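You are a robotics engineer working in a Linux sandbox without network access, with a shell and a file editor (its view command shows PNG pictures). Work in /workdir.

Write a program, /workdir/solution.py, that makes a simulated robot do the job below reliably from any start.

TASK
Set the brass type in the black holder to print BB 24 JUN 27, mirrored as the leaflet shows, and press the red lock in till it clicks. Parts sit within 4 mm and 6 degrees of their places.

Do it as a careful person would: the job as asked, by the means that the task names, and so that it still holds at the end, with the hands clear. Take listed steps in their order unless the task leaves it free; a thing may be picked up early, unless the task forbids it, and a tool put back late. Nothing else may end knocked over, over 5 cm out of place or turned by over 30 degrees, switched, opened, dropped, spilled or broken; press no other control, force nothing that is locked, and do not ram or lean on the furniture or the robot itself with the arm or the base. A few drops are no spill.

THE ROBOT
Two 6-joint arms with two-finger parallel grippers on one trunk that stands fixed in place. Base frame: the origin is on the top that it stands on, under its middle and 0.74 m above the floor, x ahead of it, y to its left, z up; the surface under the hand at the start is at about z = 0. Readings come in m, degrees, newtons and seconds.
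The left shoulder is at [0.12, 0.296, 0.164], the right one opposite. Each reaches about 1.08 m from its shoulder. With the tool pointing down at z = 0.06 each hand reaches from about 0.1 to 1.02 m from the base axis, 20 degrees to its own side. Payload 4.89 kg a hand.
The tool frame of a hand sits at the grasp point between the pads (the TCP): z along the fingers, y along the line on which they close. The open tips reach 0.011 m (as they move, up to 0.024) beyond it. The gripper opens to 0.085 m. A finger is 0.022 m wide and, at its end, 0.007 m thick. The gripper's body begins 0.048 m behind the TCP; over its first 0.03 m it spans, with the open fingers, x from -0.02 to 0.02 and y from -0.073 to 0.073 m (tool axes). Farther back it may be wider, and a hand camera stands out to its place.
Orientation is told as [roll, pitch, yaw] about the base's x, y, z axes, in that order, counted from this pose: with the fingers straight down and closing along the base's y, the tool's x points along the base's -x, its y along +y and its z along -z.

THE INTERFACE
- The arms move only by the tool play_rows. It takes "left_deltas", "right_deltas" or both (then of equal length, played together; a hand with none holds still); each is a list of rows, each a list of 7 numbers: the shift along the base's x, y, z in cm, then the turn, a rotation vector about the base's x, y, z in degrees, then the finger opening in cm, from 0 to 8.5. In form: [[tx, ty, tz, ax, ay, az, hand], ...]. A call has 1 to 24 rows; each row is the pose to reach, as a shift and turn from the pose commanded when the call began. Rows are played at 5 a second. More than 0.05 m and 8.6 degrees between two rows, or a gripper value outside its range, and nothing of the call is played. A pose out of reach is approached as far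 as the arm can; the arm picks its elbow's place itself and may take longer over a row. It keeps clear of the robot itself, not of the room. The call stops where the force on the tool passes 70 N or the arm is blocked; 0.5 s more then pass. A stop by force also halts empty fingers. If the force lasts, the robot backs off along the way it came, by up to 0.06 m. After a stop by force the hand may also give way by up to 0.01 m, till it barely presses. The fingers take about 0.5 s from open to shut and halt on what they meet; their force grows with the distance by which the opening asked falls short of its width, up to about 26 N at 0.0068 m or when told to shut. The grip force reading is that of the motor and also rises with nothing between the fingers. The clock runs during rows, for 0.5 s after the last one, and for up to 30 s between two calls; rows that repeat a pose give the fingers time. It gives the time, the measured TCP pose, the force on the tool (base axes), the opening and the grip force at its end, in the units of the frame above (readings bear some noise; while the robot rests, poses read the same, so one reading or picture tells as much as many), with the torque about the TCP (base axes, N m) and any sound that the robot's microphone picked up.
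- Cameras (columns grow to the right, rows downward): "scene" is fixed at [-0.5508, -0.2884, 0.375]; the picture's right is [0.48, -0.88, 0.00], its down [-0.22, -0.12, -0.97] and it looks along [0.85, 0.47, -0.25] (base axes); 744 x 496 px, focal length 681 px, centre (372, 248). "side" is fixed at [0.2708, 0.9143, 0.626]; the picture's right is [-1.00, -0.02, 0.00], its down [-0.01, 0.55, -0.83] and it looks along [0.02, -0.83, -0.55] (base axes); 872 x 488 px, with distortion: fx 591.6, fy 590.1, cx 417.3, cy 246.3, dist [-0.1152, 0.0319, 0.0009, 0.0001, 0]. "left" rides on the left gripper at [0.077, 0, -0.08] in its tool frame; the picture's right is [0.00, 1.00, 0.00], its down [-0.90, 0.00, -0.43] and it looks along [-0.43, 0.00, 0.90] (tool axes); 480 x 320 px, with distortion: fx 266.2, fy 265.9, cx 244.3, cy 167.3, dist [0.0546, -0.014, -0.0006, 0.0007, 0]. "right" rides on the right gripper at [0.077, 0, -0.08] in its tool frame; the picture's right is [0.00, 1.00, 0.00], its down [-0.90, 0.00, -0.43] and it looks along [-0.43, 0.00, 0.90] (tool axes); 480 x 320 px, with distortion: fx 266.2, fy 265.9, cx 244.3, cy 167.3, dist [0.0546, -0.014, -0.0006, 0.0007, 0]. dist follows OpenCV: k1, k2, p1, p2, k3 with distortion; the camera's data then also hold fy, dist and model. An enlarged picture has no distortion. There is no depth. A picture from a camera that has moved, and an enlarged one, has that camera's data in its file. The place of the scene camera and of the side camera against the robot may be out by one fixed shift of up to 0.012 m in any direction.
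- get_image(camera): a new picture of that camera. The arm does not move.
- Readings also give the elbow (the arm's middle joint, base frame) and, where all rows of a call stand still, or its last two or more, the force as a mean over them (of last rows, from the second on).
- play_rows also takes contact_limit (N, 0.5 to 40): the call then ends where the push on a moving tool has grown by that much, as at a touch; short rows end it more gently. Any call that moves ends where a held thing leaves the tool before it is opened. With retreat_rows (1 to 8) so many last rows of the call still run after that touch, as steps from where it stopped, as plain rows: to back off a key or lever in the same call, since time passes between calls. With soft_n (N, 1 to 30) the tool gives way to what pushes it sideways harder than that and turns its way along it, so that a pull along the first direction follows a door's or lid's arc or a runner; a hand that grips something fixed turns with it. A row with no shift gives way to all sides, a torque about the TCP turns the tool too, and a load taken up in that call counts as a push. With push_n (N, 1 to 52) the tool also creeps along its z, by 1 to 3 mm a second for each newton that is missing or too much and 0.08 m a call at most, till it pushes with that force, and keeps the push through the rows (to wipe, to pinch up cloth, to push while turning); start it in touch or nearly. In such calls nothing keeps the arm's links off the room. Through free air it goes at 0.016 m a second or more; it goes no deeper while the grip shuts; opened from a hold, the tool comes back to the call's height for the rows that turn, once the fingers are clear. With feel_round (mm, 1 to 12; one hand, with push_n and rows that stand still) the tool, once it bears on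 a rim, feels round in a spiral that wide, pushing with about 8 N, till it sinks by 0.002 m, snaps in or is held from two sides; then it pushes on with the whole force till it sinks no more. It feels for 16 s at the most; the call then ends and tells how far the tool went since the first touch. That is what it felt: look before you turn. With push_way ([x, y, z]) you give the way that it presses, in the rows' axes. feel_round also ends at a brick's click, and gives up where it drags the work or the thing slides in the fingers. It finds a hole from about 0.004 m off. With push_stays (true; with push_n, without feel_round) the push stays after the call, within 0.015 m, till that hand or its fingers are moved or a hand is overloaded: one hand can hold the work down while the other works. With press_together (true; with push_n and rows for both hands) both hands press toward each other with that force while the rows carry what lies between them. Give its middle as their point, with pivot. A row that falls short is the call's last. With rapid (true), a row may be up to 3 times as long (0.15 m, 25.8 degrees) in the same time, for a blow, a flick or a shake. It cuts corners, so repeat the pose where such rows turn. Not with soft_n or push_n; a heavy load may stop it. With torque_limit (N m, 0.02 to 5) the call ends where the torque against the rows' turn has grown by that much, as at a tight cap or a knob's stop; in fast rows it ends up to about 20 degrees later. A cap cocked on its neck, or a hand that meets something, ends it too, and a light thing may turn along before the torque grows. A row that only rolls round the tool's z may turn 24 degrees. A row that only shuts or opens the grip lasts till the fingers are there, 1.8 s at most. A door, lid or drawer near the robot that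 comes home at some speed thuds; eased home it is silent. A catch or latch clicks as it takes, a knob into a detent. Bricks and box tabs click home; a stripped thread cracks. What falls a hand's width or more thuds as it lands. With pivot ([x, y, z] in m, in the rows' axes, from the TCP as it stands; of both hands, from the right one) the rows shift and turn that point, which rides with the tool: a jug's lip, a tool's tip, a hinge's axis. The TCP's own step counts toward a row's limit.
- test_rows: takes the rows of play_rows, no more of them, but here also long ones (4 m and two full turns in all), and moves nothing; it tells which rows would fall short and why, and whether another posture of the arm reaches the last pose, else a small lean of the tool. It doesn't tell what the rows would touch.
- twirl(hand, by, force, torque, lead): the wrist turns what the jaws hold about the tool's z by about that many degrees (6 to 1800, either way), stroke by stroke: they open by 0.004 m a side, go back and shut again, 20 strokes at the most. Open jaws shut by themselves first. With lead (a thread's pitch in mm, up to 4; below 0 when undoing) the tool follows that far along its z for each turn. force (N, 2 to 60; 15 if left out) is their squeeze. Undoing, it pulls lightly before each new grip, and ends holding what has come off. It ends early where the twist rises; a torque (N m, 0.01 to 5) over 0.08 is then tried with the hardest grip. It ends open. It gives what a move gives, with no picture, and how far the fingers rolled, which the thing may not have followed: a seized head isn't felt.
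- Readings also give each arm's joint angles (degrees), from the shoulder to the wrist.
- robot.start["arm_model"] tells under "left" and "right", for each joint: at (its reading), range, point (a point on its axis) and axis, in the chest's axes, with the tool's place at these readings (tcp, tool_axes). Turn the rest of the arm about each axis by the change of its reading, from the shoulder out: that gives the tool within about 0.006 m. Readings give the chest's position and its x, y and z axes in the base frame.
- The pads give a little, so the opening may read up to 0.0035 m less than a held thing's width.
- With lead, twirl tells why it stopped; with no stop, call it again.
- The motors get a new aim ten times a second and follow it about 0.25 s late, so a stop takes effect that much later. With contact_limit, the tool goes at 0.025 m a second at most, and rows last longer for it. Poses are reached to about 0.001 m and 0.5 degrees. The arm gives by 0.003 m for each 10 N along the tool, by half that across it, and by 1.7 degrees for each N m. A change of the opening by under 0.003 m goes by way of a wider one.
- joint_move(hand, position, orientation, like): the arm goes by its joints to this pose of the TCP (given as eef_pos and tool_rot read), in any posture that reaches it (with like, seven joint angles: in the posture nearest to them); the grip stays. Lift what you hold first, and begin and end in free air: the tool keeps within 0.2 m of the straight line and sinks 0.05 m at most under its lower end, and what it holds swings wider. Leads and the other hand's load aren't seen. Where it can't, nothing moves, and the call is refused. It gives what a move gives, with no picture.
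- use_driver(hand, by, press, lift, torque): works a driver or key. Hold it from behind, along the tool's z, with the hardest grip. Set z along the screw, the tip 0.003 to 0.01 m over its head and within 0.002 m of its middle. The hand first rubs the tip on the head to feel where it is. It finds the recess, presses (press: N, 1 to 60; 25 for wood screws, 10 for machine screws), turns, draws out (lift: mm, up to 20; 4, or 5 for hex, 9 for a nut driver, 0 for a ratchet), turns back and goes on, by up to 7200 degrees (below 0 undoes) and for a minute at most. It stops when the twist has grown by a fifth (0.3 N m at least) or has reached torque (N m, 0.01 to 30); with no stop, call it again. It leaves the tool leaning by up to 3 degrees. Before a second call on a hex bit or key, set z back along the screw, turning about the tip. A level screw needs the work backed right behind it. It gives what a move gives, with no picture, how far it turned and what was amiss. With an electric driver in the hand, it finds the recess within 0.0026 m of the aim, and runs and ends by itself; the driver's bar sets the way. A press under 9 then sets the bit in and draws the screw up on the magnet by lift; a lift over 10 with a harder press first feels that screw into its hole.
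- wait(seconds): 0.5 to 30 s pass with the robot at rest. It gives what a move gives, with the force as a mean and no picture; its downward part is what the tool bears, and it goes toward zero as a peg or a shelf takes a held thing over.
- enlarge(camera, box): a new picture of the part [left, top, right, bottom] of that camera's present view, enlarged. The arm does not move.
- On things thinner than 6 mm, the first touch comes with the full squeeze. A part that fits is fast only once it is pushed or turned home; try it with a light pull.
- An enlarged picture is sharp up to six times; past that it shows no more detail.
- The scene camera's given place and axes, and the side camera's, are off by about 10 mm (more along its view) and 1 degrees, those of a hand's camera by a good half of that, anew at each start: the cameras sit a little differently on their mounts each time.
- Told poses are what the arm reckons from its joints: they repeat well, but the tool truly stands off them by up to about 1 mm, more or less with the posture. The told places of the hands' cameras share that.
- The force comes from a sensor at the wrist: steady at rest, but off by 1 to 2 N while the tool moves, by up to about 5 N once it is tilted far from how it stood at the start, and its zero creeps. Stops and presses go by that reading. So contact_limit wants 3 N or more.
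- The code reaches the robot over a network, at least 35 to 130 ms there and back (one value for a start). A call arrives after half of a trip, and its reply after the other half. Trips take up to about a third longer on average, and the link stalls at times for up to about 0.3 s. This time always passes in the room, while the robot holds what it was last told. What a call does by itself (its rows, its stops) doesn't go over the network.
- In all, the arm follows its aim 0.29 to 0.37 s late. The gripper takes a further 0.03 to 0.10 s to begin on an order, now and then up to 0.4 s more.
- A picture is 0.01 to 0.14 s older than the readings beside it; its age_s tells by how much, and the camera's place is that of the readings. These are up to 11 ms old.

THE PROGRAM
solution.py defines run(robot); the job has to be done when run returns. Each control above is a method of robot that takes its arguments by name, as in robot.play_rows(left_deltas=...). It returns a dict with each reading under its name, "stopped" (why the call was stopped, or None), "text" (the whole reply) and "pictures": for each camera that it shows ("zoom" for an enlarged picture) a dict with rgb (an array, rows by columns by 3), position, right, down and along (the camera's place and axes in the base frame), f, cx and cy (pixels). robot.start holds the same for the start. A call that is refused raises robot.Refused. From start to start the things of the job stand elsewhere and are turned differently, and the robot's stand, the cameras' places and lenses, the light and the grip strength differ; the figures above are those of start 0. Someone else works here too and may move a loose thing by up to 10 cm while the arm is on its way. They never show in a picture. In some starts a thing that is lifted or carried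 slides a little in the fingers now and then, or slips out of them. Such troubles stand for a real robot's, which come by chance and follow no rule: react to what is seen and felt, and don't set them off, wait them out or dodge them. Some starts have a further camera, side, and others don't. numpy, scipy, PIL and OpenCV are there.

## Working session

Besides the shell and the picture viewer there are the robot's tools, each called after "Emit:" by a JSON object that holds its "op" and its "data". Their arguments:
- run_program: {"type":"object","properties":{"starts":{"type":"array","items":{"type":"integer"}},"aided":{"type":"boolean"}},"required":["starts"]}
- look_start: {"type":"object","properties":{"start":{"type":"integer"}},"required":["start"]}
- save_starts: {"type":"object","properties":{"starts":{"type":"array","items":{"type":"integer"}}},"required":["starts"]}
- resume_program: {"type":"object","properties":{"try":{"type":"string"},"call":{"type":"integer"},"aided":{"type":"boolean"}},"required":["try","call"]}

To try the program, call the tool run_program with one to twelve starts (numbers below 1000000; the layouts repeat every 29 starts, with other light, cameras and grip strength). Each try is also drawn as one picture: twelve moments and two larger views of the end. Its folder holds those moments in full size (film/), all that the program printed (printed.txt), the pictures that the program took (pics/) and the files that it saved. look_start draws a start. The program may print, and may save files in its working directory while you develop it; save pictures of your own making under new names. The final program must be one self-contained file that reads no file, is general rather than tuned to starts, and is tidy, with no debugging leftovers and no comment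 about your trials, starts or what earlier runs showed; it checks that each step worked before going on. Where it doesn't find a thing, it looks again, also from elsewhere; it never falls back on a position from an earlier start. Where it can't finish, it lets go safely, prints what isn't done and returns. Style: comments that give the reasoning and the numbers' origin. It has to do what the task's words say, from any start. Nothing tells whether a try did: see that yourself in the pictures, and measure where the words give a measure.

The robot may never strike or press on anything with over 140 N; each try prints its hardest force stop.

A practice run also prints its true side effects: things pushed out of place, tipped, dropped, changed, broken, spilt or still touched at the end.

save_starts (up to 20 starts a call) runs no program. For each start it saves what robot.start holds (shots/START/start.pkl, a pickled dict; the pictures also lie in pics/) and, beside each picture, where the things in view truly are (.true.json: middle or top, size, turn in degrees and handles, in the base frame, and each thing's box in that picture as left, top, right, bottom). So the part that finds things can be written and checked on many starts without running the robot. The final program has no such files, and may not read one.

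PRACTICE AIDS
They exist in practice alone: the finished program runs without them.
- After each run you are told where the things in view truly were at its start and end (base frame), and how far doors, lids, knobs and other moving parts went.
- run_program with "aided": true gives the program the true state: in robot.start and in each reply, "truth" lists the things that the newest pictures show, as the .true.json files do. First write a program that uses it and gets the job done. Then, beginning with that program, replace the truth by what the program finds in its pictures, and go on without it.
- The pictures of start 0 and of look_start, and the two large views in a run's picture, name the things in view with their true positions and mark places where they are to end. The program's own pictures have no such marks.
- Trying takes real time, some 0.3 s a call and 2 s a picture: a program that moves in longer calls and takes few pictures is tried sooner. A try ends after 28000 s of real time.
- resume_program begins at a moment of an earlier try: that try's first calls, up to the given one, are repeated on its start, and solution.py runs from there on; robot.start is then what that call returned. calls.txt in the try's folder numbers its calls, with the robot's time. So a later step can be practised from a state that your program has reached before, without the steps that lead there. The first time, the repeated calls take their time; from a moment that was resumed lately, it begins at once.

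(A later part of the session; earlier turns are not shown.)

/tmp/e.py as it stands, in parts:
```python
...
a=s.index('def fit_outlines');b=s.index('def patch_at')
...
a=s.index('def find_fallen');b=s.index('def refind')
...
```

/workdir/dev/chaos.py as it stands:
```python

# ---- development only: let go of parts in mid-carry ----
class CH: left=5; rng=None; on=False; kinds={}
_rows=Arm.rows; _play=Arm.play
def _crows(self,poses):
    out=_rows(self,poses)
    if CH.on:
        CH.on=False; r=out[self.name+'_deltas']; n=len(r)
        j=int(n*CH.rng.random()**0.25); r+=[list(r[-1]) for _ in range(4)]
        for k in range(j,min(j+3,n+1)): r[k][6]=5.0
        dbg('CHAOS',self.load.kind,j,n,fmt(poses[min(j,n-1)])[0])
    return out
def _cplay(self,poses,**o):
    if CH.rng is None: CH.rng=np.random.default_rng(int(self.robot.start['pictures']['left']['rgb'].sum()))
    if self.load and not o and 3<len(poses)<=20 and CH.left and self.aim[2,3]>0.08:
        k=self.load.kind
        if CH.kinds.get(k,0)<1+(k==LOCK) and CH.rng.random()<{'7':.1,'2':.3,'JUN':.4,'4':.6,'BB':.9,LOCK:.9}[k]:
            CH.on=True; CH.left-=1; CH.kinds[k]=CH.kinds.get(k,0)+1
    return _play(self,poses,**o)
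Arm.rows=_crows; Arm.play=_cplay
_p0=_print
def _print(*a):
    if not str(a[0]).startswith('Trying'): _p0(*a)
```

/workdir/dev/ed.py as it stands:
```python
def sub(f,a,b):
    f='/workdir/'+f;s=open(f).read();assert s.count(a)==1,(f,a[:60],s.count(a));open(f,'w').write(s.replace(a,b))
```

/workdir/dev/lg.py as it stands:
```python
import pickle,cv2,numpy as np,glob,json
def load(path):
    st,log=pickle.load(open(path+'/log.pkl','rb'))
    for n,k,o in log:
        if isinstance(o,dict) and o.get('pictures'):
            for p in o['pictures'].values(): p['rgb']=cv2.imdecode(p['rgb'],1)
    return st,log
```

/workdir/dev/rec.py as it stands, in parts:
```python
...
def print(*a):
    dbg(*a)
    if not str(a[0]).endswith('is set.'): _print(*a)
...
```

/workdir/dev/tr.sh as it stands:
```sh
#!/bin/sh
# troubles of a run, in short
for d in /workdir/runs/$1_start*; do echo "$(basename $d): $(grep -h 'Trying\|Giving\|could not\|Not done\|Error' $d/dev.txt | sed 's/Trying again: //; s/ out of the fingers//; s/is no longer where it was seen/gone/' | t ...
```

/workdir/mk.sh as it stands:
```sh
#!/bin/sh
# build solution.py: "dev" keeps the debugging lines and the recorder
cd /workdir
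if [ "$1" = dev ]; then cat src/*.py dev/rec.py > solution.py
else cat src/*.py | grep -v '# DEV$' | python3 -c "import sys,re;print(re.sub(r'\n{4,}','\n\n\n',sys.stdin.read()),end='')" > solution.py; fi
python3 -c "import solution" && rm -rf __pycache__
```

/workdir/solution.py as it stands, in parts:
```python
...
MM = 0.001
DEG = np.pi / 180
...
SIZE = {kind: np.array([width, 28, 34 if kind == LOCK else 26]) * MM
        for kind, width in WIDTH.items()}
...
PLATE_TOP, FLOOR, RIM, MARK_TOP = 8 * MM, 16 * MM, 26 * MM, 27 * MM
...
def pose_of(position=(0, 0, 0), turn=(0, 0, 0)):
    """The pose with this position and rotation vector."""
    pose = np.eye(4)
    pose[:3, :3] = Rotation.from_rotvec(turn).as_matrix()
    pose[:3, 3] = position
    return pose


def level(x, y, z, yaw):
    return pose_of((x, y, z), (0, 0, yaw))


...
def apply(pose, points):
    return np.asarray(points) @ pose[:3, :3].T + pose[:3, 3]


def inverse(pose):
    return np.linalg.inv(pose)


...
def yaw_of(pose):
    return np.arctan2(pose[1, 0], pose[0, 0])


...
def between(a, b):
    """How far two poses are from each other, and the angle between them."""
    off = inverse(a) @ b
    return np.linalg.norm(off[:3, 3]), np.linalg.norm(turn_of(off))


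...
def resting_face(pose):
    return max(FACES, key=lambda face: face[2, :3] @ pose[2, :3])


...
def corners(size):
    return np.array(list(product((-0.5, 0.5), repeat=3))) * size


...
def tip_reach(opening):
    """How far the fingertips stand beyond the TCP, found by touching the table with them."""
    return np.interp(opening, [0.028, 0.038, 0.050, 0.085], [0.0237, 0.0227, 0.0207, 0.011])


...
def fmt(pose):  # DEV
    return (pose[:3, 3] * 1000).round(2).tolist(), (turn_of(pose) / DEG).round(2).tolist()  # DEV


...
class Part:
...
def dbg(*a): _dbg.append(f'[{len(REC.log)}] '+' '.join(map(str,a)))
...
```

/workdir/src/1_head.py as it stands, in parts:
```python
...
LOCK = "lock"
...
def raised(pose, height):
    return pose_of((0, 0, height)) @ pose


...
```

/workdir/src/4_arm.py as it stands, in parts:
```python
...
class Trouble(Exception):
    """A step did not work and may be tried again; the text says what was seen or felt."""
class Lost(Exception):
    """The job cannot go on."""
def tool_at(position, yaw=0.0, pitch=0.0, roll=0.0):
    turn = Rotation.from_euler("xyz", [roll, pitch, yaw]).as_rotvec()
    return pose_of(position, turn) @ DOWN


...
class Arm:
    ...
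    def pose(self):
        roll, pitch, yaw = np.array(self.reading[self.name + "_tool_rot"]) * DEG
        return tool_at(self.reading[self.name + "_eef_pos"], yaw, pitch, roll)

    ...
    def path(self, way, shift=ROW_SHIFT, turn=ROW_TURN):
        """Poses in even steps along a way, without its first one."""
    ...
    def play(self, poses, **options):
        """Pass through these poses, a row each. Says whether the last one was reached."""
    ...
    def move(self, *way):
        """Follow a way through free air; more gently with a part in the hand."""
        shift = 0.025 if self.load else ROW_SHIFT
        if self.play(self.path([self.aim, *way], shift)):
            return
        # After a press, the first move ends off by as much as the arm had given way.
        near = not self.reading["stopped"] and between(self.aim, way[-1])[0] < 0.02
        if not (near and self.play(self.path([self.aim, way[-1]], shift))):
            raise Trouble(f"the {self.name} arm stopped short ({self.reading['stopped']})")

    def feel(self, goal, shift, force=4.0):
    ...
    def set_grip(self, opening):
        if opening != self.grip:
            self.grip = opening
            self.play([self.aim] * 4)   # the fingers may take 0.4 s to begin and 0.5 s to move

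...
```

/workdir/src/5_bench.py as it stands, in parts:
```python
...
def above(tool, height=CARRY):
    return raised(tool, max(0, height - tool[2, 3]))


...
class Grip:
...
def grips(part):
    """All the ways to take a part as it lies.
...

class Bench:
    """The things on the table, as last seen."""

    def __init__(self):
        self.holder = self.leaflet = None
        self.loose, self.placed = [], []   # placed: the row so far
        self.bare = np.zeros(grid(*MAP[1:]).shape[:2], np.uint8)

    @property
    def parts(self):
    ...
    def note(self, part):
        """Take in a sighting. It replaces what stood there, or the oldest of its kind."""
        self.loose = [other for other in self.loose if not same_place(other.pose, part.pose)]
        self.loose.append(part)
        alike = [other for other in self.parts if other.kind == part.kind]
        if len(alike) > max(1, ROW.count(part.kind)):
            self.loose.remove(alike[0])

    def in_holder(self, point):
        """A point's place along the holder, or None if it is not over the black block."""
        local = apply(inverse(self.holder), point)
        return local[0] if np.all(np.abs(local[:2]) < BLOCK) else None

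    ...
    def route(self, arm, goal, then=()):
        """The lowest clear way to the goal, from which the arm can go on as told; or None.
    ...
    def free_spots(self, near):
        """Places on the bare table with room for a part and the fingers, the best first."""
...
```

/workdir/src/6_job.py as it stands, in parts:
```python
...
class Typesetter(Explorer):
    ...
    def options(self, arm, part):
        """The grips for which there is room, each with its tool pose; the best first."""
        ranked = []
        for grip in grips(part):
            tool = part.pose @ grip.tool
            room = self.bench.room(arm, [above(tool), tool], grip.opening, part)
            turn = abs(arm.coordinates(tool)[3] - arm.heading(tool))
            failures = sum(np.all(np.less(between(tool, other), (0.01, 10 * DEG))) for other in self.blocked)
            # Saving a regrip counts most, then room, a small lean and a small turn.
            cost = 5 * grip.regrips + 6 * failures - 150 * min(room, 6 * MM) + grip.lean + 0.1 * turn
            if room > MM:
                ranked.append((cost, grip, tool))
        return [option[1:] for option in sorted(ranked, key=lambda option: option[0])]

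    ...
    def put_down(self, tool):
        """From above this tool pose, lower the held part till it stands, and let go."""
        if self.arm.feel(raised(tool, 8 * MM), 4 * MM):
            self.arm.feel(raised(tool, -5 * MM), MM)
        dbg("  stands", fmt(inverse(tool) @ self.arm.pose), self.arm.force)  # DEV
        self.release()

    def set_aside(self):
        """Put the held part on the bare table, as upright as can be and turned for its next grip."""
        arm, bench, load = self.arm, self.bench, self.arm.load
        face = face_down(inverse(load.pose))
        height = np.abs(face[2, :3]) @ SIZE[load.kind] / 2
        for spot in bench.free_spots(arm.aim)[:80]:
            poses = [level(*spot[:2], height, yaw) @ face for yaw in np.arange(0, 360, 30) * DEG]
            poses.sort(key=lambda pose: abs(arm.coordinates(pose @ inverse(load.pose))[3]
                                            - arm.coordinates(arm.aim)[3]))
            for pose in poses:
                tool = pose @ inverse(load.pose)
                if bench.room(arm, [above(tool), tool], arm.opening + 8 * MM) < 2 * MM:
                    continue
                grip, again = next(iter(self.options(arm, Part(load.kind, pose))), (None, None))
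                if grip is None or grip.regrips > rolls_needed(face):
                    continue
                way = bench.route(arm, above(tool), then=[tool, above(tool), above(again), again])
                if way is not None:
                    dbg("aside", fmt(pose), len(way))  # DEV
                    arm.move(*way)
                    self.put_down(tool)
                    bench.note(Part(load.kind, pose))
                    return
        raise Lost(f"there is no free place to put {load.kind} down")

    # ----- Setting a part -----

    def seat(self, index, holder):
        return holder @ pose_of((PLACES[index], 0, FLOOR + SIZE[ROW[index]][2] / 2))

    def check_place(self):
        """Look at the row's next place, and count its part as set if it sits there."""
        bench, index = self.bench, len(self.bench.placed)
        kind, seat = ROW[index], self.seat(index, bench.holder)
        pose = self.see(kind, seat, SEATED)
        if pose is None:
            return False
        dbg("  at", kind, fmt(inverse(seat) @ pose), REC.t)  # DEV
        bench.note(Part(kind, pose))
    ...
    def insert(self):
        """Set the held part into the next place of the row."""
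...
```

```bash
cd /workdir; cat dev/ed.py dev/calls.py | head -50; grep -n 'stopped short' runs/0*/dev.txt | cut -c1-160; python3 - <<'E'
import pickle,numpy as np
st,log=pickle.load(open('/workdir/runs/029_start39/log.pkl','rb'))
for i in range(399,407):
    n,k,o=log[i]
    if n=='play_rows': print(i+1,np.round(k['left_deltas'][-1],2),len(k['left_deltas']),o['left_eef_pos'],o['left_tool_rot'],o['text'][:150].replace('\n',' | '))
    else: print(i+1,n,o['text'][:200] if isinstance(o,dict) else o)
E
```

```text
def sub(f,a,b):
    f='/workdir/'+f;s=open(f).read();assert s.count(a)==1,(f,a[:60],s.count(a));open(f,'w').write(s.replace(a,b))
import sys;sys.path.insert(0,'/workdir/dev')
from lg import load
import numpy as np
st,log=load(sys.argv[1]);a,b=int(sys.argv[2]),int(sys.argv[3])
for i,(n,k,o) in enumerate(log):
    if not a<=i+1<=b:continue
    if not isinstance(o,dict):print(i+1,n,o);continue
    if n=='play_rows':
        h='left' if 'left_deltas' in k else 'right';r=k[h+'_deltas']
        print(i+1,'play',h[0],len(r),np.round(r[-1],1).tolist(),{x:y for x,y in k.items() if 'deltas' not in x},'->',o[h+'_eef_pos'],o[h+'_tool_rot'],o[h+'_opening'],o[h+'_wrist_force'],'t',o['time'],(o['stopped'] or '')[:70],[l for l in o['text'].split('\n') if 'heard' in l] or '')
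    elif n=='enlarge':print(i+1,n,k['camera'],np.round(k['box']).tolist())
    elif n=='test_rows':print(i+1,n,o['text'][:int(sys.argv[4]) if len(sys.argv)>4 else 60].replace('\n',' '))
    else:print(i+1,n,k)
runs/023_start0/dev.txt:66:[152] Trying again: the left arm stopped short: stopped in row 1 (left hand): the held thing left the tool; the commanded pose is now
runs/023_start0/dev.txt:78:[173] Trying again: the left arm stopped short: stopped in row 1 (left hand): the held thing left the tool; the commanded pose is now
runs/023_start0/dev.txt:106:[260] Trying again: the left arm stopped short: stopped in row 1 (left hand): the held thing left the tool; the commanded pose is no
runs/023_start0/dev.txt:229:[523] Trying again: the right arm stopped short: None.
runs/029_start39/dev.txt:144:[404] Trying again: the left arm stopped short (None).
runs/029_start39/dev.txt:147:[439] Trying again: the left arm stopped short (None).
400 test_rows every row is in reach
401 [  5.   -48.29   0.29   0.    -0.    46.95   8.5 ] 20 [0.3249, -0.0994, 0.0951] [-0.2, -14.9, -81.0] time: 472.3 | left_eef_pos: [0.3249, -0.0994, 0.0951] | left_tool_rot: [-0.2, -14.9, -81.0] | left_wrist_force: [-1.1, -0.2, 0.6] | left_ft_torque: [0.04, -0.
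402 [-2.7100e+00  1.1450e+01 -0.0000e+00  2.0000e-02 -1.0000e-02  1.3301e+02
  8.5000e+00] 20 [0.2979, 0.0153, 0.0953] [-0.3, -14.8, 52.1] time: 477.0 | left_eef_pos: [0.2979, 0.0153, 0.0953] | left_tool_rot: [-0.3, -14.8, 52.1] | left_wrist_force: [0.3, -0.1, -0.4] | left_ft_torque: [0.03, 0.01,
403 [-7.240e+00  3.054e+01 -2.900e-01  3.000e-02  1.000e-02 -2.000e-02
  8.500e+00] 9 [0.2253, 0.3204, 0.0945] [-0.2, -14.9, 52.0] time: 479.5 | left_eef_pos: [0.2253, 0.3204, 0.0945] | left_tool_rot: [-0.2, -14.9, 52.0] | left_wrist_force: [-0.1, 0.8, 0.3] | left_ft_torque: [-0.12, -0.01
404 [-0.   -0.01 -0.24  0.2   0.09 -0.1   8.5 ] 1 [0.2253, 0.3204, 0.0945] [-0.1, -15.0, 52.0] time: 480.5 | left_eef_pos: [0.2253, 0.3204, 0.0945] | left_tool_rot: [-0.1, -15.0, 52.0] | left_wrist_force: [-0.4, 0.8, 0.3] | left_ft_torque: [-0.12, -0.05
405 [ 0.    0.    0.05 -0.    0.    0.    8.5 ] 1 [0.2253, 0.3206, 0.095] [-0.2, -15.0, 52.1] time: 481.4 | left_eef_pos: [0.2253, 0.3206, 0.095] | left_tool_rot: [-0.2, -15.0, 52.1] | left_wrist_force: [-0.7, 0.5, 0.2] | left_ft_torque: [-0.08, -0.09,
406 test_rows every row is in reach
407 [ 0.000e+00  0.000e+00  1.250e+01 -1.175e+01  9.320e+00  1.000e-02
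  8.500e+00] 4 [0.2254, 0.3204, 0.22] [-0.1, -0.1, 51.9] time: 483.2 | left_eef_pos: [0.2254, 0.3204, 0.22] | left_tool_rot: [-0.1, -0.1, 51.9] | left_wrist_force: [0.4, 0.3, -0.6] | left_ft_torque: [-0.04, 0.08, 0.
```

```bash
cd /workdir; cp -r src dev/src_029; python3 - <<'E'
import sys; sys.path.insert(0,'dev')
from ed import sub
sub('src/4_arm.py','''        near = not self.reading["stopped"] and between(self.aim, way[-1])[0] < 0.02
        if not (near and self.play(self.path([self.aim, way[-1]], shift))):
            raise Trouble(f"the {self.name} arm stopped short ({self.reading['stopped']})")
''','''        if not self.reading["stopped"] and between(self.aim, way[-1])[0] < 0.02:
            self.play(self.path([self.aim, way[-1]], shift))
        # At the edge of its reach it stays a few millimetres short, which does no harm.
        if self.reading["stopped"] or between(self.aim, way[-1])[0] > 5 * MM:
            reason = self.reading["stopped"] or "out of reach"
            raise Trouble(f"the {self.name} arm stopped short ({reason})")
''')
sub('src/5_bench.py','''class Bench:
''','''def pinches(part):
    """Last resorts for a part that lies deep or askew in the pocket.

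    The fingers come straight down to just over the rim, and take a leaning part by its edges.
    """
    yaw = yaw_of(part.pose @ inverse(resting_face(part.pose)))
    for quarter, along in product(range(4), (0, -5 * MM, 5 * MM)):
        tips = level(*part.pose[:2, 3], MARK_TOP + 1.2 * MM, yaw + quarter * 90 * DEG)
        width = np.abs(tips[:3, 1] @ part.pose[:3, :3]) @ SIZE[part.kind]
        tool = inverse(part.pose) @ tips @ tool_at((along, 0, tip_reach(width)))
        yield Grip(tool, width, 0.0, regrips=4)


class Bench:
''')
sub('src/6_job.py','''        ranked = []
        for grip in grips(part):
            tool = part.pose @ grip.tool
            room = self.bench.room(arm, [above(tool), tool], grip.opening, part)
''','''        bench, ranked = self.bench, []
        stray = bench.in_holder(part.pose[:3, 3]) is not None
        for grip in [*grips(part), *(pinches(part) if stray else ())]:
            tool = part.pose @ grip.tool
            room = min(bench.room(arm, [above(tool), tool], grip.opening, part),
                       bench.room(arm, [tool], grip.width, part))
''')
sub('src/6_job.py','''                    bench.note(Part(load.kind, pose))
                    return
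        raise Lost(f"there is no free place to put {load.kind} down")
''','''                    bench.note(Part(load.kind, pose))
                    return
        self.put_down_as_held()

    def put_down_as_held(self):
        """For a part that is held by its edges. It tips onto a face, and has to be found anew."""
        arm = self.arm
        held = apply(arm.aim @ arm.load.pose, corners(SIZE[arm.load.kind]))
        for spot in self.bench.free_spots(arm.aim):
            tool = pose_of(spot - [*held.mean(axis=0)[:2], held[:, 2].min()]) @ arm.aim
            way = self.bench.route(arm, above(tool), then=[tool])
            if way is not None:
                dbg("as held", fmt(tool))  # DEV
                arm.move(*way)
                return self.put_down(tool)
        raise Lost(f"there is no free place to put {arm.load.kind} down")
''')
E
./mk.sh dev; cat dev/chaos.py >> solution.py; sed -n '238,246p' runs/029_start34/calls.txt | cut -c1-150; grep -n 'Giving\|BB' runs/028_start34/dev.txt | tail -8 | cut -c1-150
```

```text
238 281.0 s play_rows
239 281.1 s enlarge
240 282.9 s play_rows
241 284.2 s play_rows
242 284.3 s test_rows
243 290.2 s play_rows
244 292.1 s play_rows
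245 293.1 s play_rows
246 295.2 s play_rows
94:[222]   refind BB 0.85 0.93 ([-0.46, -0.06, -0.8], [-0.03, -0.06, -0.0])
96:[225] CHAOS BB 18 19 [326.08, 5.21, 95.0]
97:[226] Trying again: BB slipped out of the fingers.
98:[228] search ['BB']
100:[256]   fallen BB 7 [1.54, 1.58, 1.73, 1.87, 1.89]
102:[282]   fallen BB 7 [1.47, 1.56, 1.69, 1.7, 1.72]
119:[349] Giving up: BB could not be found.
120:[352] Not done: still to be set are BB, lock.
```

```bash
cd /workdir; cat > dev/chaos2.py <<'E'

# ---- development only: let go of parts right over the pocket ----
class CH: left=5; rng=None; kinds={}
_lower=Typesetter.lower
def _clower(self,seat,lead):
    arm=self.arm
    if CH.rng is None: CH.rng=np.random.default_rng(int(arm.robot.start['pictures']['left']['rgb'].sum())+1)
    k=arm.load.kind; n=len(self.bench.placed)
    if CH.left and CH.kinds.get(n,0)<1+(k==LOCK) and CH.rng.random()<[.0,.5,.5,.6,.7,.9,.9][n]:
        CH.left-=1; CH.kinds[n]=CH.kinds.get(n,0)+1
        off=np.r_[CH.rng.uniform(-2,6),CH.rng.uniform(-7,7),0]*MM
        t=seat@pose_of(off)@inverse(arm.load.pose)
        t=raised(t,CH.rng.uniform(0.014,0.04))
        arm.move(above(t),t)
        dbg('CHAOS',k,fmt(inverse(seat)@t@arm.load.pose))
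        arm.load=None; arm.set_grip(0.07); arm.move(above(t))
        raise Trouble('dropped '+k)
    return _lower(self,seat,lead)
Typesetter.lower=_clower
_p0=_print
def _print(*a):
    if not str(a[0]).startswith('Trying'): _p0(*a)
E
```

```text
(no output)
```

Emit:
{"op": "run_program", "data": {"starts": [34]}}

```text
start 34: the program ran to its end; ended at 557 s after 462 calls; force stops 0; side effects: none; picture: runs/030_start34/film.png
truly, at the start (base frame, m): figure seven type slug middle [0.149, -0.048, 0.013], turned -86.0 degrees; figure two type slug middle [0.209, 0.01, 0.013], turned -175.0 degrees; june type slug middle [0.165, -0.182, 0.013], turned 135.0 degrees; figure four type slug middle [0.437, 0.077, 0.013], turned 153.0 degrees; figure two type slug middle [0.434, -0.029, 0.013], turned 80.0 degrees; best before type slug middle [0.445, -0.175, 0.013], turned 133.0 degrees; type lock middle [0.14, 0.072, 0.017], turned 63.0 degrees; leaflet middle [0.602, 0.068, 0.133], turned -97.0 degrees; january type slug middle [0.36, -0.265, 0.018], turned -87.0 degrees; figure three type slug middle [0.36, 0.32, 0.018], turned -92.0 degrees; word tray middle [0.325, -0.22, 0.006], turned -90.0 degrees; figure tray middle [0.325, 0.32, 0.006], turned -90.0 degrees
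truly, at the end (base frame, m): figure seven type slug middle [0.325, 0.123, 0.029], turned -90.0 degrees; figure two type slug middle [0.325, 0.106, 0.029], turned -90.0 degrees; june type slug middle [0.325, 0.076, 0.029], turned -90.0 degrees; figure four type slug middle [0.325, 0.046, 0.029], turned -90.0 degrees; figure two type slug middle [0.325, 0.029, 0.029], turned -90.0 degrees; best before type slug middle [0.325, 0.006, 0.029], turned -90.0 degrees; type lock middle [0.325, -0.021, 0.033], turned -90.0 degrees; figure three type slug middle [0.36, 0.32, 0.018], turned -92.0 degrees; figure tray middle [0.325, 0.32, 0.006], turned -90.0 degrees
The holder prints BB 24 JUN 27 and the lock has clicked.
calls 462 cpu 34.1 time 557.3
```

```bash
cd /workdir; sed -n '/CHAOS BB/,$p' runs/030_start34/dev.txt | grep -v '  at\|refind [0-9J]' | cut -c1-170 | head -70; ./mk.sh dev; cat dev/chaos2.py >> solution.py
```

```text
[288] CHAOS BB 18 19 [326.05, 6.11, 95.0]
[289] Trying again: BB slipped out of the fingers.
[291] search ['BB']
[296]   unread [(False, [329.0, 1.0])]
[319]   fallen BB 7 [0.53, 0.61, 0.61, 0.68, 0.84]
[319]   evidence [0.0, 0.0, 0.91, 0.73, 0.0, 0.0, 0.22, 0.21] 0.91
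[319]   fallen BB ([327.59, 0.65, 34.26], [30.04, -25.55, -79.26]) [-0.58 -0.09  0.81]
[327]   refind BB 0.66 0.37 ([7.48, -3.49, -0.38], [0.07, -0.05, -1.69])
[328] pick BB right 4 0 0.037952630616919995 3
[330]   refind BB 0.85 0.89 ([-0.12, -0.61, 0.21], [-0.1, -0.1, 0.19])
[333]   refind BB score 0.58 BB
[333] Trying again: BB is no longer where it was seen.
[334] search ['BB']
[339]   unread [(False, [323.0, 3.0])]
[362]   fallen BB 7 [0.44, 0.55, 0.62, 0.7, 0.78]
[362]   evidence [0.0, 0.0, 0.94, 0.77, 0.0, 0.0, 0.2, 0.15] 0.94
[362]   fallen BB ([327.35, 0.5, 34.26], [30.85, -25.07, -78.25]) [-0.59 -0.11  0.8 ]
[370]   refind BB 0.65 0.4 ([7.01, -3.71, 0.05], [0.12, -0.09, -0.48])
[371] pick BB right 4 0 0.037980032105927 3
[373]   refind BB 0.83 0.88 ([-0.33, -0.65, 0.18], [-0.19, -1.21, -0.49])
[376]   refind BB score 0.59 BB
[376]   beside ([-0.12, 0.0, 0.6], [0.01, 0.02, -0.14]) z 15.2
[379] as held ([399.33, 45.17, 35.31], [135.4, -117.71, 0.62])
[382]   stands ([-0.16, 0.11, 0.6], [0.09, 0.01, -0.1]) [-0.1  0.9 -2. ]
[384] search ['BB']
[389]   found BB ([405.05, 40.15, 13.26], [-0.22, -0.36, -81.84])
[389]   unread []
[397]   refind BB score 0.42 BB
[398] pick BB right 0 0 0.028 3
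[400]   refind BB 0.88 0.94 ([-0.13, 0.18, -0.06], [0.02, 0.24, -0.11])
[403]   refind BB 0.82 0.93 ([-0.02, -0.61, -0.42], [0.08, 0.05, -0.02])
[403]   beside ([0.22, -1.15, -0.62], [-0.37, 0.12, 0.23]) z -0.3
[409]   refind BB 0.79 0.97 ([-0.7, -0.0, -0.02], [0.12, 0.02, 0.16])
[410]   holder 0.98 ([-0.41, -0.3, -0.02], [0.01, -0.02, -0.05]) held ([-1.05, 0.0, 24.04], [-0.03, -0.19, 179.84])
[413]   down ([2.11, -0.41, 0.07], [0.1, 0.14, 0.28]) [ 0.   1.  -1.7] True
[414]   slid ([0.56, -0.21, -0.23], [0.1, 0.04, -0.22]) [ 0.   0.3 -0.7] False
[417]   refind BB 0.84 0.82 ([0.96, -0.51, 0.57], [-0.07, 0.1, -0.32])
[426]   refind BB 0.93 0.95 ([0.48, -0.12, 0.16], [0.21, -0.14, -0.43])
[427] pick lock right 0 0 0.028 3
[429]   refind lock 0.99 1.0 ([-0.05, -0.36, 2.03], [0.11, 0.42, 0.45])
[432]   refind lock 0.98 1.0 ([0.23, -0.02, -0.21], [0.16, 0.41, 0.0])
[432]   beside ([0.09, 0.24, 0.11], [-0.15, -0.54, 0.02]) z -0.8
[438]   refind lock 0.96 0.8 ([2.81, 0.45, -1.58], [0.08, 1.12, 0.11])
[439]   holder 0.98 ([0.67, -0.2, -0.26], [0.01, 0.0, 0.08]) held ([0.1, 0.45, 29.87], [-0.08, 1.12, -0.11])
[442]   down ([0.09, 0.54, -0.6], [-0.13, 0.02, 0.01]) [-0.5  0.1  3. ] False
[448] ['heard: snap']
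[448]   press 12 ([0.19, 0.2, -1.07], [-0.1, -0.0, 0.09]) [0.3 0.7 0.6] True
[458]   refind BB 0.93 0.94 ([0.46, -0.07, -0.05], [0.19, 0.08, -0.39])
[459]   refind lock 0.79 0.87 ([-0.19, 0.17, -0.07], [-0.01, -0.07, -0.95])
[462] The holder prints BB 24 JUN 27 and the lock has clicked.
```

Emit:
{"op": "run_program", "data": {"starts": [46,47,48,49,50,51]}}

```text
start 46: the program ran to its end; ended at 1300 s after 1069 calls; force stops 0; side effects: none; picture: runs/031_start46/film.png
truly, at the start (base frame, m): figure seven type slug middle [0.147, 0.062, 0.013], turned -173.0 degrees; figure two type slug middle [0.468, 0.154, 0.013], turned 22.0 degrees; june type slug middle [0.09, -0.23, 0.013], turned 96.0 degrees; figure four type slug middle [0.556, 0.354, 0.013], turned 172.0 degrees; figure two type slug middle [0.226, 0.114, 0.013], turned 164.0 degrees; best before type slug middle [0.389, -0.055, 0.018], turned -104.0 degrees; type lock middle [0.416, 0.2, 0.017], turned -165.0 degrees; leaflet middle [0.607, 0.103, 0.133], turned -93.0 degrees; january type slug middle [0.401, -0.189, 0.018], turned -91.0 degrees; word tray middle [0.369, -0.142, 0.006], turned -94.0 degrees; july type slug middle [0.337, -0.095, 0.018], turned -92.0 degrees; figure three type slug middle [0.36, 0.37, 0.018], turned -92.0 degrees; figure tray middle [0.325, 0.37, 0.006], turned -90.0 degrees
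truly, at the end (base frame, m): figure seven type slug middle [0.325, 0.173, 0.029], turned -90.0 degrees; figure two type slug middle [0.325, 0.079, 0.029], turned -90.0 degrees; june type slug middle [0.325, 0.126, 0.029], turned -90.0 degrees; figure four type slug middle [0.325, 0.096, 0.029], turned -90.0 degrees; figure two type slug middle [0.325, 0.156, 0.029], turned -90.0 degrees; best before type slug middle [0.325, 0.056, 0.029], turned -90.0 degrees; type lock middle [0.325, 0.029, 0.033], turned 90.0 degrees; figure three type slug middle [0.36, 0.37, 0.018], turned -92.0 degrees; figure tray middle [0.325, 0.37, 0.006], turned -90.0 degrees
The holder prints BB 24 JUN 27 and the lock has clicked.
calls 1069 cpu 82.8 time 1299.5

start 47: the program ran to its end; ended at 830 s after 704 calls; force stops 0; side effects: none; picture: runs/031_start47/film.png
truly, at the start (base frame, m): figure seven type slug middle [0.494, 0.256, 0.013], turned 171.0 degrees; figure two type slug middle [0.296, 0.356, 0.018], turned -61.0 degrees; june type slug middle [0.447, 0.071, 0.013], turned -176.0 degrees; figure four type slug middle [0.565, 0.224, 0.013], turned 148.0 degrees; figure two type slug middle [0.215, 0.045, 0.013], turned 95.0 degrees; best before type slug middle [0.263, -0.184, 0.018], turned 97.0 degrees; type lock middle [0.162, 0.029, 0.017], turned 13.0 degrees; leaflet middle [0.613, -0.046, 0.133], turned -94.0 degrees; figure three type slug middle [0.28, 0.317, 0.018], turned -103.0 degrees; figure five type slug middle [0.224, 0.394, 0.018], turned -99.0 degrees; figure tray middle [0.245, 0.324, 0.006], turned -101.0 degrees
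truly, at the end (base frame, m): figure seven type slug middle [0.325, 0.123, 0.029], turned -90.0 degrees; figure two type slug middle [0.325, 0.03, 0.029], turned -90.0 degrees; june type slug middle [0.325, 0.076, 0.029], turned -90.0 degrees; figure four type slug middle [0.325, 0.046, 0.029], turned -90.0 degrees; figure two type slug middle [0.325, 0.106, 0.029], turned -90.0 degrees; best before type slug middle [0.325, 0.006, 0.029], turned -90.0 degrees; type lock middle [0.325, -0.021, 0.033], turned -91.0 degrees; figure five type slug middle [0.224, 0.394, 0.018], turned -99.0 degrees; figure three type slug middle [0.28, 0.317, 0.018], turned -103.0 degrees; figure tray middle [0.245, 0.324, 0.006], turned -101.0 degrees
The holder prints BB 24 JUN 27 and the lock has clicked.
calls 704 cpu 48.5 time 829.6

start 48: the program ran to its end; ended at 1118 s after 869 calls; force stops 0; side effects: none; picture: runs/031_start48/film.png
truly, at the start (base frame, m): figure seven type slug middle [0.202, 0.143, 0.013], turned 171.0 degrees; figure two type slug middle [0.413, 0.334, 0.018], turned -38.0 degrees; june type slug middle [0.19, 0.032, 0.013], turned 112.0 degrees; figure four type slug middle [0.445, 0.035, 0.013], turned -140.0 degrees; figure two type slug middle [0.239, -0.07, 0.013], turned 124.0 degrees; best before type slug middle [0.458, -0.117, 0.013], turned -176.0 degrees; type lock middle [0.135, -0.007, 0.017], turned 98.0 degrees; leaflet middle [0.6, -0.093, 0.133], turned -86.0 degrees; january type slug middle [0.36, -0.315, 0.018], turned -87.0 degrees; word tray middle [0.325, -0.27, 0.006], turned -90.0 degrees; july type slug middle [0.29, -0.225, 0.018], turned -88.0 degrees; figure three type slug middle [0.397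, 0.276, 0.018], turned -116.0 degrees; figure five type slug middle [0.361, 0.364, 0.018], turned -112.0 degrees; figure tray middle [0.366, 0.29, 0.006], turned -114.0 degrees
truly, at the end (base frame, m): figure seven type slug middle [0.325, 0.073, 0.029], turned -90.0 degrees; figure two type slug middle [0.325, -0.02, 0.029], turned -90.0 degrees; june type slug middle [0.325, 0.026, 0.029], turned -90.0 degrees; figure four type slug middle [0.325, -0.004, 0.029], turned -90.0 degrees; figure two type slug middle [0.325, 0.056, 0.029], turned -90.0 degrees; best before type slug middle [0.325, -0.044, 0.029], turned -90.0 degrees; type lock middle [0.325, -0.071, 0.033], turned 90.0 degrees; figure five type slug middle [0.361, 0.364, 0.018], turned -112.0 degrees; january type slug middle [0.36, -0.315, 0.018], turned -87.0 degrees; figure three type slug middle [0.397, 0.276, 0.018], turned -116.0 degrees; figure tray middle [0.366, 0.29, 0.006], turned -114.0 degrees
The holder prints BB 24 JUN 27 and the lock has clicked.
calls 869 cpu 62.0 time 1117.6

start 49: the program ran to its end; ended at 663 s after 649 calls; force stops 0; side effects: none; picture: runs/031_start49/film.png
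truly, at the start (base frame, m): figure seven type slug middle [0.359, -0.079, 0.013], turned 84.0 degrees; figure two type slug middle [0.258, 0.362, 0.013], turned -50.0 degrees; june type slug middle [0.065, -0.182, 0.013], turned -16.0 degrees; figure four type slug middle [0.355, 0.179, 0.013], turned 7.0 degrees; figure two type slug middle [0.302, -0.019, 0.013], turned -165.0 degrees; best before type slug middle [0.322, -0.121, 0.013], turned 92.0 degrees; type lock middle [0.324, -0.183, 0.017], turned -149.0 degrees; leaflet middle [0.529, -0.018, 0.133], turned -99.0 degrees; january type slug middle [0.26, -0.415, 0.018], turned -87.0 degrees; word tray middle [0.225, -0.37, 0.006], turned -90.0 degrees; july type slug middle [0.19, -0.325, 0.018], turned -88.0 degrees
truly, at the end (base frame, m): figure seven type slug middle [0.225, -0.027, 0.029], turned -90.0 degrees; figure two type slug middle [0.225, -0.121, 0.029], turned -90.0 degrees; june type slug middle [0.225, -0.074, 0.029], turned -90.0 degrees; figure four type slug middle [0.225, -0.104, 0.029], turned -90.0 degrees; figure two type slug middle [0.225, -0.044, 0.029], turned -90.0 degrees; best before type slug middle [0.225, -0.144, 0.029], turned -90.0 degrees; type lock middle [0.219, -0.173, 0.041], turned 119.0 degrees; january type slug middle [0.26, -0.415, 0.018], turned -87.0 degrees; word tray middle [0.225, -0.37, 0.006], turned -90.0 degrees
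Giving up: lock is out of reach.
Not done: still to be set are lock.
calls 649 cpu 45.7 time 662.5

start 50: the program ran to its end; ended at 1280 s after 1114 calls; force stops 0; side effects: none; picture: runs/031_start50/film.png
truly, at the start (base frame, m): figure seven type slug middle [0.382, -0.068, 0.013], turned 168.0 degrees; figure two type slug middle [0.147, -0.151, 0.013], turned -1.0 degrees; june type slug middle [0.399, -0.127, 0.013], turned 118.0 degrees; figure four type slug middle [0.145, 0.053, 0.018], turned -120.0 degrees; figure two type slug middle [0.296, 0.313, 0.013], turned -107.0 degrees; best before type slug middle [0.232, -0.182, 0.013], turned 63.0 degrees; type lock middle [0.148, -0.207, 0.017], turned -25.0 degrees; leaflet middle [0.586, 0.02, 0.133], turned -87.0 degrees; january type slug middle [0.36, -0.415, 0.018], turned -87.0 degrees; word tray middle [0.325, -0.37, 0.006], turned -90.0 degrees; july type slug middle [0.29, -0.325, 0.018], turned -88.0 degrees
truly, at the end (base frame, m): figure seven type slug middle [0.325, -0.027, 0.029], turned -90.0 degrees; figure two type slug middle [0.325, -0.044, 0.029], turned -90.0 degrees; june type slug middle [0.325, -0.074, 0.029], turned -89.0 degrees; figure four type slug middle [0.325, -0.104, 0.029], turned -90.0 degrees; figure two type slug middle [0.325, -0.121, 0.029], turned -90.0 degrees; best before type slug middle [0.325, -0.144, 0.029], turned -90.0 degrees; type lock middle [0.325, -0.171, 0.033], turned -90.0 degrees; january type slug middle [0.36, -0.415, 0.018], turned -87.0 degrees; word tray middle [0.325, -0.37, 0.006], turned -90.0 degrees; july type slug middle [0.29, -0.325, 0.018], turned -88.0 degrees
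The holder prints BB 24 JUN 27 and the lock has clicked.
calls 1114 cpu 79.2 time 1280.2

start 51: the program ran to its end; ended at 775 s after 697 calls; force stops 0; side effects: none; picture: runs/031_start51/film.png
truly, at the start (base frame, m): figure seven type slug middle [0.153, 0.25, 0.013], turned 14.0 degrees; figure two type slug middle [0.228, 0.136, 0.013], turned -101.0 degrees; june type slug middle [0.19, -0.167, 0.013], turned 158.0 degrees; figure four type slug middle [0.282, 0.346, 0.018], turned -124.0 degrees; figure two type slug middle [0.209, -0.019, 0.013], turned -82.0 degrees; best before type slug middle [0.47, 0.044, 0.013], turned -114.0 degrees; type lock middle [0.46, 0.098, 0.017], turned -158.0 degrees; leaflet middle [0.621, 0.081, 0.133], turned -84.0 degrees; figure three type slug middle [0.365, 0.353, 0.018], turned -91.0 degrees; january type slug middle [0.36, -0.265, 0.018], turned -87.0 degrees; figure tray middle [0.33, 0.353, 0.006], turned -89.0 degrees; word tray middle [0.325, -0.22, 0.006], turned -90.0 degrees; july type slug middle [0.29, -0.175, 0.018], turned -88.0 degrees; figure five type slug middle [0.294, 0.417, 0.018], turned -87.0 degrees
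truly, at the end (base frame, m): figure seven type slug middle [0.325, 0.123, 0.029], turned -90.0 degrees; figure two type slug middle [0.325, 0.106, 0.029], turned -90.0 degrees; june type slug middle [0.325, 0.076, 0.029], turned -90.0 degrees; figure four type slug middle [0.325, 0.046, 0.029], turned -90.0 degrees; figure two type slug middle [0.325, 0.029, 0.029], turned -90.0 degrees; best before type slug middle [0.325, 0.006, 0.029], turned -90.0 degrees; type lock middle [0.325, -0.021, 0.033], turned -91.0 degrees; figure five type slug middle [0.294, 0.417, 0.018], turned -87.0 degrees; figure three type slug middle [0.365, 0.353, 0.018], turned -91.0 degrees; figure tray middle [0.33, 0.353, 0.006], turned -89.0 degrees
The holder prints BB 24 JUN 27 and the lock has clicked.
calls 697 cpu 51.6 time 774.7
```

```bash
cd /workdir; dev/tr.sh 031 900; sed -n '/CHAOS lock/,$p' runs/031_start49/dev.txt | grep -v '  at\|refind [0-9J]' | cut -c1-170 | head -50; cat dev/env.py; sed -n 1,40p dev/show.py
```

```text
031_start46: [89] 7 gone. [129] dropped 2. [174] 2 slipped. [211] 2 gone. [256] 2 is not seen in the fingers as it was taken. [355] JUN slipped. [383] dropped JUN. [491] 4 slipped. [514] 4 slipped. [616] dropped 2. [713] dropped BB. [758] BB slipped. [802] BB gone. [910] dropped lock. [976] lock gone. 
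031_start47: [92] 7 gone. [135] dropped 2. [253] dropped 4. [281] dropped 2. [411] dropped lock. [464] dropped lock. [584] lock slipped. 
031_start48: [121] dropped 2. [203] 2 gone. [286] dropped JUN. [324] JUN gone. [365] the fingers closed on 32 mm, not on JUN. [383] the fingers did not come down beside JUN. [400] the fingers did not come down beside JUN. [417] the fingers did not come down beside JUN. [434] the fingers did not come down beside JUN. [458] JUN is not seen in the fingers as it was taken. [519] dropped 2. [620] dropped BB. [754] dropped lock. 
031_start49: [124] dropped 2. [431] dropped BB. [549] dropped lock. [646] Giving up: lock is out of reach. [649] Not done: still to be set are lock. 
031_start50: [121] dropped 2. [161] the fingers closed on 33 mm, not on 2. [199] 2 gone. [240] the fingers closed on 32 mm, not on 2. [283] the fingers closed on 32 mm, not on 2. [323] 2 gone. [367] 2 is not seen in the fingers as it was taken. [411] dropped JUN. [448] JUN gone. [489] the fingers closed on 32 mm, not on JUN. [555] dropped 4. [593] 4 gone. [639] 4 is not seen in the fingers as it was taken. [682] dropped 2. [723] 2 gone. [762] 2 gone. [810] 2 is not seen in the fingers as it was taken. [940] dropped lock. 
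031_start51: [223] dropped 4. [262] 4 gone. [348] dropped 2. [445] dropped BB. [552] dropped lock. [628] dropped lock. 
[547] CHAOS lock ([2.7, 3.82, 26.91], [-0.0, 0.0, -0.0])
[549] Trying again: dropped lock.
[550] search ['lock']
[555]   lock 1.3 0.31
[555]   unread [(True, [215.0, -186.0])]
[603]   fallen lock 6 [0.76, 0.78, 0.94, 0.94, 1.35]
[603]   fallen lock 6 [0.42, 0.42, 0.42, 0.42, 0.69]
[603]   fallen lock ([217.82, -173.79, 41.22], [61.62, -45.08, -47.32]) [-0.86 -0.42  0.28]
[611]   refind BB 0.94 0.95 ([-0.16, -0.03, 0.13], [0.23, -0.13, -0.23])
[646] Giving up: lock is out of reach.
[649] Not done: still to be set are lock.
import sys,glob,pickle,time
sys.path.insert(0,'/workdir/dev');sys.path.insert(0,'/workdir')
exec(''.join(open(f).read() for f in sorted(glob.glob('/workdir/src/*.py'))))
from lg import load
dbg=lambda *a:None
snapshot=lambda b:None
def unsnap(s):
    b=Bench();b.holder,b.leaflet=s[:2];b.loose=[Part(*p) for p in s[2]];b.placed=[Part(*p) for p in s[3]];return b
class REC:
    note=lambda *a:None
short={'best before':'BB','four':'4','seven':'7','two':'2','three':'3','five':'5','june':'JUN','july':'JUL','january':'JAN','type lock':'lock'}
def nm(t):
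    n=t['name'].replace(' type slug','').replace('figure ','');return short.get(n,n)
def views(path):
    st,log=load(path);last=st
    tool=lambda r,h:tool_at(r[h+'_eef_pos'],*(np.array(r[h+'_tool_rot'])*DEG)[::-1])
    cams={h:Camera(st['pictures'][h],tool(st,h)) for h in('left','right')};V=[]
    for i,(n,k,o) in enumerate(log):
        if not isinstance(o,dict):continue
        if 'left_opening' in o:last=o
        if n=='enlarge':
            h=k['camera'];p=o['pictures']['zoom'];wide=k['box'][2]-k['box'][0]>479
            if wide:cams[h].learn_colour_cast(p['rgb'])
            v=View(p,cams[h],last[h+'_opening']);v.hand=h;v.truth=o.get('truth');v.call=i+1;v.wide=wide;V.append(v)
    return V
def tile(ims,cols,out='/tmp/a.png'):
    ims=list(ims)+[ims[0]*0]*(-len(ims)%cols)
    cv2.imwrite(out,np.vstack([np.hstack(ims[i:i+cols]) for i in range(0,len(ims),cols)]))
def things(v):
    T=v.truth;return T['things'] if isinstance(T,dict) else T
def alltruth(V):
    return list({(t['name'],tuple(t['centre'])):t for v in V for t in things(v)}.values())
import re,ast
def cviews(run):
    """views with calibrated cameras; also holder per hand"""
    path='/workdir/runs/'+run;V=views(path);H={}
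    for l in open(path+'/dev.txt'):
        m=re.match(r'\[\d+\] calibrated (\w+) [\d.]+ (\(.*?\)) (\(.*\))',l)
        if m:
            h,e=ast.literal_eval(m[2]),ast.literal_eval(m[3]);H[m[1]]=pose_of(np.array(h[0])*MM,np.array(h[1])*DEG)
            for v in V:
                if v.hand==m[1]:v.camera.error=np.r_[np.array(e[0])*MM,np.array(e[1])*DEG]
    return {v.call:v for v in V},H
def draw(v,pose,model,im=None,col=(0,255,0),S=2):
    if im is None: im=cv2.resize(v.rgb[...,::-1],None,fx=S,fy=S,interpolation=cv2.INTER_CUBIC)
    e=model(apply(inverse(pose),v.eye[:3,3]))
    for p in v.project(apply(pose,e[:,:3])): cv2.circle(im,tuple(((p+.5)*S-.5).round().astype(int).tolist()),1,col,-1)
    return im
from env import *
ims=[]
for a in sys.argv[2:]:
    r,c=a.split(':');V={v.call:v for v in views('/workdir/runs/'+r)}
    for k in c.split(','):
        im=V[int(k)].rgb[...,::-1].copy();cv2.putText(im,r[4:]+':'+k,(4,14),0,.45,(255,0,0),1);ims.append(im)
tile(ims,int(sys.argv[1]))
```

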